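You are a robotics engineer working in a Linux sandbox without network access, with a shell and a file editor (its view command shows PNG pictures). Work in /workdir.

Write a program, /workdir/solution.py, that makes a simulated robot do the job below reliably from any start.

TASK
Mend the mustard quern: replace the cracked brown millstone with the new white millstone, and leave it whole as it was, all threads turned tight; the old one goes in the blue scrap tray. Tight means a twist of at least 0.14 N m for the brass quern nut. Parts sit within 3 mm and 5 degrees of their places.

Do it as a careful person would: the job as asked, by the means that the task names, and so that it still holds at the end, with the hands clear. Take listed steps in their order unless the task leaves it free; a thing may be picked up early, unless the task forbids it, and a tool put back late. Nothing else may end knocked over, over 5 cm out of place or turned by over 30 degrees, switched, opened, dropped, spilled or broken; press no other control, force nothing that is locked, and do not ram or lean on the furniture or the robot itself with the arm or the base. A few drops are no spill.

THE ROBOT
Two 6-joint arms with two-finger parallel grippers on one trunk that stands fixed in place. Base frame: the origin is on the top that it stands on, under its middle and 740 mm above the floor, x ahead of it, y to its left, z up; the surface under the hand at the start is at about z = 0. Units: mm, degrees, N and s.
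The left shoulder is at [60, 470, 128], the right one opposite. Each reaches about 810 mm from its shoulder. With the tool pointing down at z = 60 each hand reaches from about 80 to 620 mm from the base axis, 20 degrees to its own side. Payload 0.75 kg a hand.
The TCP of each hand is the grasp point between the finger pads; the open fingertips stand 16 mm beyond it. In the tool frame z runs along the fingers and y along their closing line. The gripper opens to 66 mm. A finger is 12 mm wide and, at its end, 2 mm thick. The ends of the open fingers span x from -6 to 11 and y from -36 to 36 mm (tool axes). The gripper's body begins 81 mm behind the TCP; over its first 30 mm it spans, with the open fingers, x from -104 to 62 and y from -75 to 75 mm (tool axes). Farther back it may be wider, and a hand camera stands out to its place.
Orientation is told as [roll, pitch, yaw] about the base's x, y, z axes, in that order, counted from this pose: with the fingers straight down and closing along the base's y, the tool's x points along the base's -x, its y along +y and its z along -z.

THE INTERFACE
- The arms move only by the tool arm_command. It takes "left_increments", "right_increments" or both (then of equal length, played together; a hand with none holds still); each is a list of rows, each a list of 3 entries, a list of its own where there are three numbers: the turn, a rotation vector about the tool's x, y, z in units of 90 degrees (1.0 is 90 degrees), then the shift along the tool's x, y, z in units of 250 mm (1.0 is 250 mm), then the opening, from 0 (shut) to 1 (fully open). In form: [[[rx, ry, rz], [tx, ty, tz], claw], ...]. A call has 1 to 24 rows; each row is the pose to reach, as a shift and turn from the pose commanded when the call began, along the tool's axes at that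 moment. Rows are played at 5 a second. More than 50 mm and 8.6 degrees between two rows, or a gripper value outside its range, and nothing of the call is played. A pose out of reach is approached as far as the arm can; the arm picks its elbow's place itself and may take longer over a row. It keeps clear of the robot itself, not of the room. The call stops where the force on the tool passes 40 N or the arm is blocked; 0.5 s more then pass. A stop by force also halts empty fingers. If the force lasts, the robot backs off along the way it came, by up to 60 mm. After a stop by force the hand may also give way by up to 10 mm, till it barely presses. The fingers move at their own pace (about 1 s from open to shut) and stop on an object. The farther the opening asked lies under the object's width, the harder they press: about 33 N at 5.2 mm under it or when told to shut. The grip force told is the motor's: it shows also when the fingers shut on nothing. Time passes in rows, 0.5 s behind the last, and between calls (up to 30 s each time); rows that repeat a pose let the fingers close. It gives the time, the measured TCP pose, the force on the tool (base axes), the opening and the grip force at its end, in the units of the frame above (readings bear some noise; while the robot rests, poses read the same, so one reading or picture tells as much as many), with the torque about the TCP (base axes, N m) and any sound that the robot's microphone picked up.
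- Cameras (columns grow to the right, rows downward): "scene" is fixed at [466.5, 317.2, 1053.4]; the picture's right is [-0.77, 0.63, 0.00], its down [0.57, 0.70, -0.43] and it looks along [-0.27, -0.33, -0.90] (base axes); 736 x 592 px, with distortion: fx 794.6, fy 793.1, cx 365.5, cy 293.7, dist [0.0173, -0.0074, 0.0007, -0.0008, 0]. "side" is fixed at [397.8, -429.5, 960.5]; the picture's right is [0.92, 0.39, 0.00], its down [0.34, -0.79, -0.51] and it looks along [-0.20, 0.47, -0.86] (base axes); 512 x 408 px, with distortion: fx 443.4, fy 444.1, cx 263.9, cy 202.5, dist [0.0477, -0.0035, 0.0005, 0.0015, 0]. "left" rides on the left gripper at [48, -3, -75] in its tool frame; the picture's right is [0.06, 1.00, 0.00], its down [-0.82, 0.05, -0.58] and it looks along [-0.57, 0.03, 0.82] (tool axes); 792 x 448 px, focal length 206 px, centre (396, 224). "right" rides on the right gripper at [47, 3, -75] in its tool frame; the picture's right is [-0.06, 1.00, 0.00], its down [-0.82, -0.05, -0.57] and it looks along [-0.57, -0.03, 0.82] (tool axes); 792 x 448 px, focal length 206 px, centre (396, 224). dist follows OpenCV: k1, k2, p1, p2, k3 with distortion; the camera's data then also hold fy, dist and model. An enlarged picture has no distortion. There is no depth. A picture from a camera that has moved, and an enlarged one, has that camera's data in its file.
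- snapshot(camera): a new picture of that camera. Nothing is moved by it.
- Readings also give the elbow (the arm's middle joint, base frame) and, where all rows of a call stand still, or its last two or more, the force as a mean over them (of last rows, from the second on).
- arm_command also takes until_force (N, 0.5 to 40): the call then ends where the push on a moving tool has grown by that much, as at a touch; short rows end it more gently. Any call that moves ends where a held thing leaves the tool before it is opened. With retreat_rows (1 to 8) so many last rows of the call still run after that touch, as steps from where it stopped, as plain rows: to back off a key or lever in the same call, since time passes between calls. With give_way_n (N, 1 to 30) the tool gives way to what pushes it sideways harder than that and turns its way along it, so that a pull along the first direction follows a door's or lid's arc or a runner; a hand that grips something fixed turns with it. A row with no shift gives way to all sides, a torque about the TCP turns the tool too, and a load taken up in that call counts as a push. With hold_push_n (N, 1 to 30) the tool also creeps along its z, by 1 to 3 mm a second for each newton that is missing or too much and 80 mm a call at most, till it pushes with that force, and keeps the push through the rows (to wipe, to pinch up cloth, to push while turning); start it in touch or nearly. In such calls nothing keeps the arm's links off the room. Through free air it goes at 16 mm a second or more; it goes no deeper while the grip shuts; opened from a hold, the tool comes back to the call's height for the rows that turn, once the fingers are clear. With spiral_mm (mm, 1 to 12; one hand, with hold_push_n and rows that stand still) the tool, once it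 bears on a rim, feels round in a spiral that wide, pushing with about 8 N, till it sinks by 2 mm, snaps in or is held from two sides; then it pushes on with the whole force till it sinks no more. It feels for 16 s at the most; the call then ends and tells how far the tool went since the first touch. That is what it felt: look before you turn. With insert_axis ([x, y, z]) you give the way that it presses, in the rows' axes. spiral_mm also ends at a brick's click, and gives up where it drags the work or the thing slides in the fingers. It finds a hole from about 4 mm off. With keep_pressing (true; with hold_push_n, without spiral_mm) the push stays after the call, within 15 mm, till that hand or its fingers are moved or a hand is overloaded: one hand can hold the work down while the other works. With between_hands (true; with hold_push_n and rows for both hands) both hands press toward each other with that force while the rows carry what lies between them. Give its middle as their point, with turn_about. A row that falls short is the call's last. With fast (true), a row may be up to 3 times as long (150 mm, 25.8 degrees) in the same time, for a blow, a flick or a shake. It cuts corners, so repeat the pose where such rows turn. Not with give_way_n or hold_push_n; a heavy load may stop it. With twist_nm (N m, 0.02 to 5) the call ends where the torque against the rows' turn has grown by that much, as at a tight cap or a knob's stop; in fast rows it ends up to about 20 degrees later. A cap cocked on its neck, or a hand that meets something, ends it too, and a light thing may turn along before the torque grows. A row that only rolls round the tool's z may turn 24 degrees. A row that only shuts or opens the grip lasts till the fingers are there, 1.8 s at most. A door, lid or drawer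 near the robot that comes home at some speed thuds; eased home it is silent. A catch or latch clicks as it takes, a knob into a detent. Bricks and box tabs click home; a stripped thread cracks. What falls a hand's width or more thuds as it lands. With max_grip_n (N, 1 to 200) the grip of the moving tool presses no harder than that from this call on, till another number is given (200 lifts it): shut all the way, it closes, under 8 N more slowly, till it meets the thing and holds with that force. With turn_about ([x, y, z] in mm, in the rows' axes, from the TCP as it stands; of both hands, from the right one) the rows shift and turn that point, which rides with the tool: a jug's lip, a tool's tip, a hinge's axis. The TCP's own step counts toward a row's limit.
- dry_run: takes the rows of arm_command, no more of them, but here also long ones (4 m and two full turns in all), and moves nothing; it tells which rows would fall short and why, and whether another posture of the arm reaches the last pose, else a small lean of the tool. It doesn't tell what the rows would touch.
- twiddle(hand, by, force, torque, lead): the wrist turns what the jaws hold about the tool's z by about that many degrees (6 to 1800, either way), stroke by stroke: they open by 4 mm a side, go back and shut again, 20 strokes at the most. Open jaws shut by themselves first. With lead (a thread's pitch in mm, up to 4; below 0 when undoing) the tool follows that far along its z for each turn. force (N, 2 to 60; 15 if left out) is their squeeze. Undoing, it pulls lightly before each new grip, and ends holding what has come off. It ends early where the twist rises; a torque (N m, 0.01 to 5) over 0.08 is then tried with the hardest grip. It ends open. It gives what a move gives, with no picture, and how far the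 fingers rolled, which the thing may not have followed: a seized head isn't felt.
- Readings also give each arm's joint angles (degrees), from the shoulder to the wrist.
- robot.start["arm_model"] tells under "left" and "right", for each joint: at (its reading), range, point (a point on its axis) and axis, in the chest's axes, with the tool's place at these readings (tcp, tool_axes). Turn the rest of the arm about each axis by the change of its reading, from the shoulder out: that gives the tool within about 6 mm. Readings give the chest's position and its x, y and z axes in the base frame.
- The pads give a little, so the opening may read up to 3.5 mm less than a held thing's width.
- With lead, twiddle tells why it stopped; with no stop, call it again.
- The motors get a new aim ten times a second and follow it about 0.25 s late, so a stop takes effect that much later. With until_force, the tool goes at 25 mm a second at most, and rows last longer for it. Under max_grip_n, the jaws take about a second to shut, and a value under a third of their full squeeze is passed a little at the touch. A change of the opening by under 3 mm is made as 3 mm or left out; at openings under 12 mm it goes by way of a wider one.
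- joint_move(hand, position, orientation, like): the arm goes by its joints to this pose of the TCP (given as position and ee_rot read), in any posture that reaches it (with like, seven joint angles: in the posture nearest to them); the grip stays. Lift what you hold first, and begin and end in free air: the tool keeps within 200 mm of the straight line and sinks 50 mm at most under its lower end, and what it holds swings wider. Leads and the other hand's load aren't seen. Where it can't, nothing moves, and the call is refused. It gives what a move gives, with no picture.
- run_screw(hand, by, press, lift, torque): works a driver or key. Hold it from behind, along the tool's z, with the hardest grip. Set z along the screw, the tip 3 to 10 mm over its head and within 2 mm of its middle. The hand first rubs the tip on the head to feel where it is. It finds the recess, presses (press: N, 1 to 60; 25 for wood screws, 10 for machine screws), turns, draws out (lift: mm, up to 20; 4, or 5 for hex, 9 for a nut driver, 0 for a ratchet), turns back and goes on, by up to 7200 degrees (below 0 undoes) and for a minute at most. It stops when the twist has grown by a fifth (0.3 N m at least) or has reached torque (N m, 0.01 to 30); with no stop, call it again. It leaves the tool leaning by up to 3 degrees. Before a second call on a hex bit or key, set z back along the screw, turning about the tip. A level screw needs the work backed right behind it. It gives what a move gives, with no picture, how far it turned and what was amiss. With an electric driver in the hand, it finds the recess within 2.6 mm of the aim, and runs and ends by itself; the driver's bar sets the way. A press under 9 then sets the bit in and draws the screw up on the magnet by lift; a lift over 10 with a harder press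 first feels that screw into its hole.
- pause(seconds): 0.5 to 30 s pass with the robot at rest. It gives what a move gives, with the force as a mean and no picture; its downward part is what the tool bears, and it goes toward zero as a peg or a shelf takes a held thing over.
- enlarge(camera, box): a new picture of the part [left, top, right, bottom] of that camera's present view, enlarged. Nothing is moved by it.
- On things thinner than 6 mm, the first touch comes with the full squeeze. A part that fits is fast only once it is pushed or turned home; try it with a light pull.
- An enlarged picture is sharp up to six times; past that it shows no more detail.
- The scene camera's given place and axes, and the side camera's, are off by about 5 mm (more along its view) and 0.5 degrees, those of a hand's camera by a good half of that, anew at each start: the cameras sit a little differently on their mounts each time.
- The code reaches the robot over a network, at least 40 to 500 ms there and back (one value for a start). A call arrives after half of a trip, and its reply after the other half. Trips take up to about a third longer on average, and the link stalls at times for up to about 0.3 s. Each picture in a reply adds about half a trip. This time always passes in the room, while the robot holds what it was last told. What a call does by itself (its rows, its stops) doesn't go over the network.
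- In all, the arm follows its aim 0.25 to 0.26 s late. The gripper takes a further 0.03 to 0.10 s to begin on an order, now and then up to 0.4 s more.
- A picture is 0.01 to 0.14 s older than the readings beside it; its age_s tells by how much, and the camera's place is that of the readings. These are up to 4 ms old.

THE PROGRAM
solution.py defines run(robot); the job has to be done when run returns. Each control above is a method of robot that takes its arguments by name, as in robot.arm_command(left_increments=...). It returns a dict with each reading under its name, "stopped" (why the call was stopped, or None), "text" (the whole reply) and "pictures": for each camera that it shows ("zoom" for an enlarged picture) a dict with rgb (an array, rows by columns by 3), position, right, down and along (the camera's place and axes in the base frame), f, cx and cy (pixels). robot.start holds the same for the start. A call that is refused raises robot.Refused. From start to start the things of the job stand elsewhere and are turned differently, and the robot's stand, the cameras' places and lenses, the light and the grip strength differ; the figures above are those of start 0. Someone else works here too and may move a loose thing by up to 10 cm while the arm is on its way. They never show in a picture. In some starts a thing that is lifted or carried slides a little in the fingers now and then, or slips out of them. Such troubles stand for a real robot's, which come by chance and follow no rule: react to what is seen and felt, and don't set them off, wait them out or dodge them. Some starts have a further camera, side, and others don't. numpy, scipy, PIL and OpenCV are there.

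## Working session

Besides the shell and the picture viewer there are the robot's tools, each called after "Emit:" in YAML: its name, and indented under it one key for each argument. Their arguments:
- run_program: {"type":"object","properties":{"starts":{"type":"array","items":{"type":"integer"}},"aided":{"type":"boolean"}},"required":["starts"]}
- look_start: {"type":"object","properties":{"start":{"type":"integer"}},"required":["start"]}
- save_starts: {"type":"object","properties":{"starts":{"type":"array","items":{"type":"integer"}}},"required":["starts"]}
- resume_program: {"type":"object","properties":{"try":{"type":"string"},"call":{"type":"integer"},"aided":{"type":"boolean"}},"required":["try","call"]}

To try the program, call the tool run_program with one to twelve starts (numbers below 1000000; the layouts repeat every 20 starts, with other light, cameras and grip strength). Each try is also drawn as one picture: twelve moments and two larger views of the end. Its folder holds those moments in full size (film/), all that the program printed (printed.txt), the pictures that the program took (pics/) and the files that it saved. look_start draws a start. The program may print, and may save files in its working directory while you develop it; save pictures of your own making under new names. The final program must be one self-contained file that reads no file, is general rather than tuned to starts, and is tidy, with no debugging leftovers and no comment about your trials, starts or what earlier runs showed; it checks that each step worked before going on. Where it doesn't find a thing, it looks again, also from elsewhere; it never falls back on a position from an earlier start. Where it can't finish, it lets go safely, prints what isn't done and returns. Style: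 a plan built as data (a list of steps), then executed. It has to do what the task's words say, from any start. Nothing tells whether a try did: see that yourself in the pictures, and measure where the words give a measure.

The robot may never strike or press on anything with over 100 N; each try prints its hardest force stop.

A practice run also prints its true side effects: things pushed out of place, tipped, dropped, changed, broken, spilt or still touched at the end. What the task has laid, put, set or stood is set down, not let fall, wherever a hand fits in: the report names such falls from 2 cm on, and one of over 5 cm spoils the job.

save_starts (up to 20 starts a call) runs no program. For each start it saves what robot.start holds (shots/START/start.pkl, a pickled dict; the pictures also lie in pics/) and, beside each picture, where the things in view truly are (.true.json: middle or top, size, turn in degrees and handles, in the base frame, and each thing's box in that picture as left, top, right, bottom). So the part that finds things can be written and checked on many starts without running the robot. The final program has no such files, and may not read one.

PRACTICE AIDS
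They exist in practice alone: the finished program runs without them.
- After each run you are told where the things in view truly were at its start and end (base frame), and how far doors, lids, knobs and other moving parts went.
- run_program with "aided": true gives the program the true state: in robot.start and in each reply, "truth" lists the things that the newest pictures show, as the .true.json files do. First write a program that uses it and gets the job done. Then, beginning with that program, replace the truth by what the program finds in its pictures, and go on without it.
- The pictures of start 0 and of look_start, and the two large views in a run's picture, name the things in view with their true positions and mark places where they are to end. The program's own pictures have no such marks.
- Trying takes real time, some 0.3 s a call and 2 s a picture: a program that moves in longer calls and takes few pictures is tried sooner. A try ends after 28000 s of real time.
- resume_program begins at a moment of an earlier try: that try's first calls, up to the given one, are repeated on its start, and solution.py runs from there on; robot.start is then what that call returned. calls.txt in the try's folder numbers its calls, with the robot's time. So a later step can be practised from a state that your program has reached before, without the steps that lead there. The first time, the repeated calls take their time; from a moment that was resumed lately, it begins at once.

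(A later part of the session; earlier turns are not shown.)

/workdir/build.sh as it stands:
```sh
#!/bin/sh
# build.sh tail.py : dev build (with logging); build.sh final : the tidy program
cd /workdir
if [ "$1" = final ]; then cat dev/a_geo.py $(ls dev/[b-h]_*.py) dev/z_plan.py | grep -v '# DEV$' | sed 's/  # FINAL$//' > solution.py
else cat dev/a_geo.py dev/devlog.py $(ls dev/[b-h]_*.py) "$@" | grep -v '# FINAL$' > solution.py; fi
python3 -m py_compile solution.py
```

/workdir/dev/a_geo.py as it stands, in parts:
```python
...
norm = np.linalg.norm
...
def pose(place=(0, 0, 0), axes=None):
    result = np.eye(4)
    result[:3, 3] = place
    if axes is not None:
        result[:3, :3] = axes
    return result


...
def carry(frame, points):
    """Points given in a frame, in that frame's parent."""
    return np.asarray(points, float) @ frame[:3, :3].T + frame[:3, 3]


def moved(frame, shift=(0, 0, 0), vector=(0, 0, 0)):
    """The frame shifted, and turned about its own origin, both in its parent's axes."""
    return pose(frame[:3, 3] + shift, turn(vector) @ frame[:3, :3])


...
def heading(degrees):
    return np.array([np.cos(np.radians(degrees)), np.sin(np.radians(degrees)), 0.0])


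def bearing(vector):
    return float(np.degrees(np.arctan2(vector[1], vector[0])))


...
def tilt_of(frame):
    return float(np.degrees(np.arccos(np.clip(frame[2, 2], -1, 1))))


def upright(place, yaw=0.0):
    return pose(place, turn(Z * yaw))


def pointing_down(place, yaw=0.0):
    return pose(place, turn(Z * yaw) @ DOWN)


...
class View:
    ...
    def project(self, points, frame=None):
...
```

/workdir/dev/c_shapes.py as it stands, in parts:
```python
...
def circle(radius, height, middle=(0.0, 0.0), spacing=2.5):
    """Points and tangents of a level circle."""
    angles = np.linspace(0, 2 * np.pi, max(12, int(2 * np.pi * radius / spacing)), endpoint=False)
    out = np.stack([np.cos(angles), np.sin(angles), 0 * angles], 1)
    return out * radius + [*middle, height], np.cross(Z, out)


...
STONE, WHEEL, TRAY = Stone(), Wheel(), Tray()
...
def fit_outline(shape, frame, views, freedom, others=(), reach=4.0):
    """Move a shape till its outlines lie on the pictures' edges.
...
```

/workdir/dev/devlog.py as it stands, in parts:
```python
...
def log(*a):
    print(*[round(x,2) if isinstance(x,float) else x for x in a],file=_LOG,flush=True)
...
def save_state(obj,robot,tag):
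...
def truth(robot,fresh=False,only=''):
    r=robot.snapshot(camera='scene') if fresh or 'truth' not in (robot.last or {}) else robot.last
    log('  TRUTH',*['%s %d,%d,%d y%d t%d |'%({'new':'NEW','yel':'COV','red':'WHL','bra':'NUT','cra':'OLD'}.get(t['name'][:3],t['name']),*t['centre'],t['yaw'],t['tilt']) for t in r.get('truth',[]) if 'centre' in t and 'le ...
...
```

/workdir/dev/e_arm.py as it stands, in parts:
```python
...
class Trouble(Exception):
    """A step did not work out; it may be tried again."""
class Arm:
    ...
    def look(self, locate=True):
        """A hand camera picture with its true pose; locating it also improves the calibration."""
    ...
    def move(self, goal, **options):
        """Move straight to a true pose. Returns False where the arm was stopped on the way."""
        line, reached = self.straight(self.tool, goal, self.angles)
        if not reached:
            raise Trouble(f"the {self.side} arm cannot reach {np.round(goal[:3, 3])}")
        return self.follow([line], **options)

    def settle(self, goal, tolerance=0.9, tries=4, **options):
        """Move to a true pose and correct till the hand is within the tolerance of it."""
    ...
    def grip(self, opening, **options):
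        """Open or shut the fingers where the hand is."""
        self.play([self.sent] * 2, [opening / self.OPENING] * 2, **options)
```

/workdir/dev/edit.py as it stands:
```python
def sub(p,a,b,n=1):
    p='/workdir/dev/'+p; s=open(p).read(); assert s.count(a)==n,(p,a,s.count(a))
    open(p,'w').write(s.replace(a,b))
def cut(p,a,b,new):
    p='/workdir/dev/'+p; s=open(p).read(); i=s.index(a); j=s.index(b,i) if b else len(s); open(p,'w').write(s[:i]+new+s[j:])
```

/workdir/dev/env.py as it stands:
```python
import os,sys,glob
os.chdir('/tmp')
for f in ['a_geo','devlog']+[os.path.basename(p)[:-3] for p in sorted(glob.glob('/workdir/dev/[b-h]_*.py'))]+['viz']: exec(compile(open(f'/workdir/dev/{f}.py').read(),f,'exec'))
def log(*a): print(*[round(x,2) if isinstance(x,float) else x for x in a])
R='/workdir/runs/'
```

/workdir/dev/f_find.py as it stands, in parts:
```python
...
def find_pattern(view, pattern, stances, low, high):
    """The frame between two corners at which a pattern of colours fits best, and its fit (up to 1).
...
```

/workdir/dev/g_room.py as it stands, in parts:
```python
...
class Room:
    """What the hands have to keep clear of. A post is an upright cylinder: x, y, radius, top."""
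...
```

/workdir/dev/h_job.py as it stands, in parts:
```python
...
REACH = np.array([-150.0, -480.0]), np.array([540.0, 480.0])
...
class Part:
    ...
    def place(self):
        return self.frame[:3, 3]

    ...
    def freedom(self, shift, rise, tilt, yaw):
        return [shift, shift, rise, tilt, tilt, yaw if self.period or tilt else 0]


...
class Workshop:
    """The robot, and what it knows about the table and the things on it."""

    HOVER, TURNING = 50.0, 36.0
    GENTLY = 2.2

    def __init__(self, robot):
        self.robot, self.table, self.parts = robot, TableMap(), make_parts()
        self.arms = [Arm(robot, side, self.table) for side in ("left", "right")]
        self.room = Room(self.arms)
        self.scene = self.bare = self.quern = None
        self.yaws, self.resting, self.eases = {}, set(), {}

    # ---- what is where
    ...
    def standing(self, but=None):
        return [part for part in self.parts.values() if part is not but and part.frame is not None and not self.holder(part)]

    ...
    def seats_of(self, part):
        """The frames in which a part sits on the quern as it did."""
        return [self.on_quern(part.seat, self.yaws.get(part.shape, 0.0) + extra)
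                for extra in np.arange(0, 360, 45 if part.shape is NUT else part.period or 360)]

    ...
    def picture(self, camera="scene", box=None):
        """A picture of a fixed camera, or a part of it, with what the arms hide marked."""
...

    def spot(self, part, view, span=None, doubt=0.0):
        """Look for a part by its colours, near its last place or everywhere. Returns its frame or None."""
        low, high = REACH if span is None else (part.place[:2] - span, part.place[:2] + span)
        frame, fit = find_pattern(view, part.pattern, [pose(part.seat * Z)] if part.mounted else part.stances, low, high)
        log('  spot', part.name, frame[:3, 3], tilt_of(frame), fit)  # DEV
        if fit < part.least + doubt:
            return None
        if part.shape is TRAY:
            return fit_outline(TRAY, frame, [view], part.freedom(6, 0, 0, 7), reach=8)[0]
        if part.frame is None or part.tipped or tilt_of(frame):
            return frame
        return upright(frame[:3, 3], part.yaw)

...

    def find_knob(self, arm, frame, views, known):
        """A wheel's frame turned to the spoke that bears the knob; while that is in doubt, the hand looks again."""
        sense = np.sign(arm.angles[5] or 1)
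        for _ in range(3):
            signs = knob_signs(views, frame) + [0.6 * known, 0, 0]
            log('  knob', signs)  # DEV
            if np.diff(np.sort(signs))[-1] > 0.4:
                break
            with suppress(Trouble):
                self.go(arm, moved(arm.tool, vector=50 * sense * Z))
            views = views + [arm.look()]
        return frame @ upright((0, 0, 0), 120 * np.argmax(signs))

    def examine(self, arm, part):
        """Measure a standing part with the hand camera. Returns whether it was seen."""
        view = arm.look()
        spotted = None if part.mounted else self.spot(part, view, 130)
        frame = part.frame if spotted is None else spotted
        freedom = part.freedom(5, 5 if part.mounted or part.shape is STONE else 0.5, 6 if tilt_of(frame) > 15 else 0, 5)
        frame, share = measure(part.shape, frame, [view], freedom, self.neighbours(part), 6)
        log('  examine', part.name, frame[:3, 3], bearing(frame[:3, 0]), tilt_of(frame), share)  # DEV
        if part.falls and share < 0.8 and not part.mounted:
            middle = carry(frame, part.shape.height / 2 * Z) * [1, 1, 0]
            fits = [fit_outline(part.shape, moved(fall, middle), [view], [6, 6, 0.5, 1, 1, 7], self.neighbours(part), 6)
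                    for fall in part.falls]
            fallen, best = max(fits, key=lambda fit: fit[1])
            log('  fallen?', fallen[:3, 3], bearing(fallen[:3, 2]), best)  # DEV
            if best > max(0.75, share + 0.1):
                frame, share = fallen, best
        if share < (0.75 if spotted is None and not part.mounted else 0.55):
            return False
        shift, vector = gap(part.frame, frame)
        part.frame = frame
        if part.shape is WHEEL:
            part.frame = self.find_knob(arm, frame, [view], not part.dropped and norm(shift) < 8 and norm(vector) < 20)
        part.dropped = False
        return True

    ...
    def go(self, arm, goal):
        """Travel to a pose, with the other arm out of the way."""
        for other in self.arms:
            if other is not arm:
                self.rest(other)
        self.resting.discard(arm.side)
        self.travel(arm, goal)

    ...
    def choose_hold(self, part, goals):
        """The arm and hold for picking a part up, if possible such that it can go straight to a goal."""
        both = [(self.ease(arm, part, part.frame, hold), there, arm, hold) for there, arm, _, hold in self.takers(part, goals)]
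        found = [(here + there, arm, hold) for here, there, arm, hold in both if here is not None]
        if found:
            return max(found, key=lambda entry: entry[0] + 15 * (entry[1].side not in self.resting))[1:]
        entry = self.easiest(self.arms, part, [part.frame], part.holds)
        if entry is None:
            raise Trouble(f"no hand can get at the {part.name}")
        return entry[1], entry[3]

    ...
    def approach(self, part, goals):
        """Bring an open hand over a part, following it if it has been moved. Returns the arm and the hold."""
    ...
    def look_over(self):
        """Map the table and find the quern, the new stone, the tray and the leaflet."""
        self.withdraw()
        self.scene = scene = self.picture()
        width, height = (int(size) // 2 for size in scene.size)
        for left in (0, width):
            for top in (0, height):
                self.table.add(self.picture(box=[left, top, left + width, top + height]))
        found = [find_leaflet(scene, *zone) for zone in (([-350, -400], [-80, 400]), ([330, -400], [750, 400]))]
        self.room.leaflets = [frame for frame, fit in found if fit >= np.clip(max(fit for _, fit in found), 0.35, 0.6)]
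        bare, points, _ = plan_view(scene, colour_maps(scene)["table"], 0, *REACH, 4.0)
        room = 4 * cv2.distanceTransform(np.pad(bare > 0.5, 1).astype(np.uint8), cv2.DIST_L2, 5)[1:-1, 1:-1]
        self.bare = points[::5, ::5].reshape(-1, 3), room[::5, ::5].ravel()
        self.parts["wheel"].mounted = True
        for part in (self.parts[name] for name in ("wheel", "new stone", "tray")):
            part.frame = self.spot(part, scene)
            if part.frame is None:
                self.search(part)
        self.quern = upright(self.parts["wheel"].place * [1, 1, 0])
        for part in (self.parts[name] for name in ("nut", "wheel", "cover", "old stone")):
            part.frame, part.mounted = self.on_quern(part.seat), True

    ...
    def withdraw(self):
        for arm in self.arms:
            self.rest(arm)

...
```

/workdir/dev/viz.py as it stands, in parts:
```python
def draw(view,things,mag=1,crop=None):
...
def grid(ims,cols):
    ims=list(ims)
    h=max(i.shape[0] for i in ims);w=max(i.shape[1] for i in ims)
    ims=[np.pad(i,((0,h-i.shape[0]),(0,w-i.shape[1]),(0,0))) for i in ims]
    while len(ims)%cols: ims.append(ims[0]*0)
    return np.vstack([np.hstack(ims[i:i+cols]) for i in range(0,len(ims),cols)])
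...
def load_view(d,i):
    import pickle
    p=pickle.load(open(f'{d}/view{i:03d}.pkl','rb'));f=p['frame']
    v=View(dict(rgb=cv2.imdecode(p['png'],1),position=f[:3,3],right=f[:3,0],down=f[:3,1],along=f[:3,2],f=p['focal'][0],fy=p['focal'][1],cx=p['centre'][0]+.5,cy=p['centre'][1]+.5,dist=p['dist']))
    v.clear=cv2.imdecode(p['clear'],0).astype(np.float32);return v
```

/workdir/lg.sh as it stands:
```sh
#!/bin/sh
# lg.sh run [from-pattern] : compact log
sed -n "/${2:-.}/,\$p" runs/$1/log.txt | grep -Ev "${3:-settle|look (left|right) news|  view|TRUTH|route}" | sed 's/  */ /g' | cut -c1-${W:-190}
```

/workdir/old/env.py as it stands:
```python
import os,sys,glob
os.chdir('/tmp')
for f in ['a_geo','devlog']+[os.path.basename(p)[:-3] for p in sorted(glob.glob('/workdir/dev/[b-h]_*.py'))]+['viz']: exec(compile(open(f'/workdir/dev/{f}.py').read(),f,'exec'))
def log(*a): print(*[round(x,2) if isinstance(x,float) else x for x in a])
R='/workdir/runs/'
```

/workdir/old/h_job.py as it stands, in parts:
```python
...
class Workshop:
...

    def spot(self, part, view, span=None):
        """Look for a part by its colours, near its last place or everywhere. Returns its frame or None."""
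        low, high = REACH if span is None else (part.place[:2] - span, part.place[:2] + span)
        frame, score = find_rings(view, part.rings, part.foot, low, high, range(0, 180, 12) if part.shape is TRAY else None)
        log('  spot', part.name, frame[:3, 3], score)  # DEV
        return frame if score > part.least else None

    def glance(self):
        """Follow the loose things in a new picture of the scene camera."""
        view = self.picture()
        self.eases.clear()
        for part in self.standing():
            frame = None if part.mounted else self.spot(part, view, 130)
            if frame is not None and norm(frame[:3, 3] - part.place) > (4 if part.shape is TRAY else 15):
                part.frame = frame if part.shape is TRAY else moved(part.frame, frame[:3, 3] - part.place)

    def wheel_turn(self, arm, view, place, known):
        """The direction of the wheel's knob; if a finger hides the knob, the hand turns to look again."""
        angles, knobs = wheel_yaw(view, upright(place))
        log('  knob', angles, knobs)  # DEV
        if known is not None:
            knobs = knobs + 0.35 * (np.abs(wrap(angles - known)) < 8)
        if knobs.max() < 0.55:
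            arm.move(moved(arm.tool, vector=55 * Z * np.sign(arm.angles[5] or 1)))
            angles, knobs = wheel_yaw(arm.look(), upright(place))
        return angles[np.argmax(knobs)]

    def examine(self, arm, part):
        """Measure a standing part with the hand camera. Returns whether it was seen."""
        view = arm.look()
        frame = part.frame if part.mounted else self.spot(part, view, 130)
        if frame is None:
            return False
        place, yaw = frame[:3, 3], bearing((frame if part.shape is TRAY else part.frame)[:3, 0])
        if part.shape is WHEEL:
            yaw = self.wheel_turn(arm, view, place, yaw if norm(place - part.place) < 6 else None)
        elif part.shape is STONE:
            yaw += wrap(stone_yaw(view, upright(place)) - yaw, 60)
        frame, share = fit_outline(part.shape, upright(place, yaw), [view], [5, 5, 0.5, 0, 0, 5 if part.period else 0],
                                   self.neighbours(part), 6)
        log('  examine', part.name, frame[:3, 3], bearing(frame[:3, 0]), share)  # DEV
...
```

```bash
cd /workdir && W=150 ./lg.sh 034_start8 . 'settle|look (left|right) news|  view|route|STATE|held|stroke' | sed 's/WHL 168,19,122 y-91 t0//; s/NEW 168.*COV[^|]*|//; s/OLD.*//' | grep -A1 "righting" | grep -v "^--" | paste - - | cut -c1-140; cat > dev/x10.py <<'E'
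_res = resumed
def resumed(robot):
    st = _res(robot); shop = st[0]; part = shop.parts['wheel']
    arm, hold = shop.approach(part, shop.seats_of(part))
    arm.grip(0)
    tool = pointing_down(carry(part.frame, 50.5 * heading(ANGLE) + 65 * Z), bearing(-arm.tool[:3, 0])) @ pose(-4 * X)
    arm.settle(tool, 1.5)
    arm.move(moved(tool, -42 * Z - 8 * part.frame[:3, :3] @ heading(ANGLE)), step=3, learn=False)
    arm.move(moved(tool, 20 * Z), step=5)
    truth(robot, True); part.dropped = True
    save_state((shop, st[1]), robot, 'tipped')
    return st
ANGLE = 60
E
./build.sh dev/x10.py dev/z_plan.py; echo /workdir/runs/026_start8/state_9.pkl > dev/resume.txt
```

```text
righting 706.1 tool [200.08 196.91 44.69] w 46.0 0.0 F [0. 2. 0.2] [-0.12, 0.05, -0.07] 	 TRUTH
righting 709.2 tool [200.31 196.66 16.06] w 46.0 0.1 F [ 0.5 -1.5 -0.2] [-0.01, 0.04, 0.06] 	 TRUTH
righting 712.9 tool [199.86 198.29 33.66] w 26.6 29.7 F [-0.2 0.7 -1. ] [0.05, -0.04, 0.01] 	 TRUTH  | NUT 210,200,25 y-80 t180 |
righting 717.9 tool [217.15 197.64 35.81] w 26.6 29.0 F [-0.8 2.1 0.4] [0.04, -0.12, 0.0] 	 TRUTH  | NUT 208,199,24 y-90 t95 |
righting 719.8 tool [218.88 197.25 26.44] w 26.6 29.4 F [ 0.9 -0.8 -0.2] [0.06, 0.02, -0.08] 	 TRUTH  | NUT 210,199,15 y-89 t95 |
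righting 722.8 tool [217.96 197.84 33.02] w 45.6 0.2 F [ 1.7 -1.6 -1.2] [0.07, 0.09, -0.09] 	 TRUTH  | NUT 212,197,13 y-90 t90 |
righting 729.1 tool [204.01 197.92 45.35] w 45.6 0.1 F [ 0.4 0. -1.1] [-0.04, 0.07, 0.05] 	 TRUTH  | NUT 212,197,13 y-90 t90 |
righting 732.1 tool [204.74 198.38 17.52] w 45.6 0.0 F [-1.5 0. -1.1] [0.06, -0.11, 0.01] 	 TRUTH  | NUT 212,197,13 y-90 t90 |
righting 735.6 tool [204.57 197.01 28.47] w 25.0 29.2 F [ 1.2 0.1 -1.7] [-0.02, 0.05, 0.03] 	 TRUTH  | NUT 211,198,24 y-90 t90 |
righting 739.0 tool [208.35 197.47 31.22] w 25.0 29.1 F [-0.5 -0.4 -1.2] [-0.01, -0.07, -0.04] 	 TRUTH  | NUT 209,199,23 y-107 t40 |
righting 740.9 tool [210.3 197.49 23.66] w 25.0 28.9 F [ 0.3 -1.5 -0.3] [0.12, 0.04, -0.09] 	 TRUTH  | NUT 211,199,15 y-107 t40 |
righting 744.3 tool [210.16 196.57 31.63] w 46.0 0.0 F [ 2.2 -2.6 -1.4] [-0.02, 0.0, 0.04] 	 TRUTH  | NUT 215,199,7 y-112 t0 |
```

Emit:
resume_program:
  try: "026_start8"
  call: 229
  aided: true

```text
start 8: the program ran to its end; ended at 829 s after 143 calls; force stops 0; side effects: none; picture: runs/035_start8/film.png
truly, at the start (base frame, mm): new white millstone middle [308.0, 224.0, 21.0], turned -36.0 degrees; yellow stone cover middle [168.0, 20.0, 73.0], turned -90.0 degrees; red hand wheel middle [168.0, 19.0, 122.0], turned -90.0 degrees; brass quern nut middle [168.0, 20.0, 133.0], turned -90.0 degrees; cracked brown millstone middle [168.0, 20.0, 69.0], turned -90.0 degrees; quern scrap top [293.0, -185.0, 4.0], turned -76.0 degrees; blue scrap tray middle [293.0, -185.0, 15.0], turned -76.0 degrees; quern leaflet middle [536.0, -33.0, 133.0], turned -100.0 degrees
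truly, at the end (base frame, mm): new white millstone middle [168.0, 20.0, 69.0], turned -22.0 degrees; yellow stone cover middle [167.0, 22.0, 73.0], turned -90.0 degrees; red hand wheel middle [167.0, 19.0, 122.0], turned -90.0 degrees; brass quern nut middle [168.0, 20.0, 133.0], turned -96.0 degrees; cracked brown millstone middle [293.0, -184.0, 25.0], turned -120.0 degrees; quern scrap top [293.0, -185.0, 4.0], turned -76.0 degrees; blue scrap tray middle [293.0, -185.0, 15.0], turned -76.0 degrees
start the nut on its thread: the brass nut slipped out of the fingers
The quern is mended.
```

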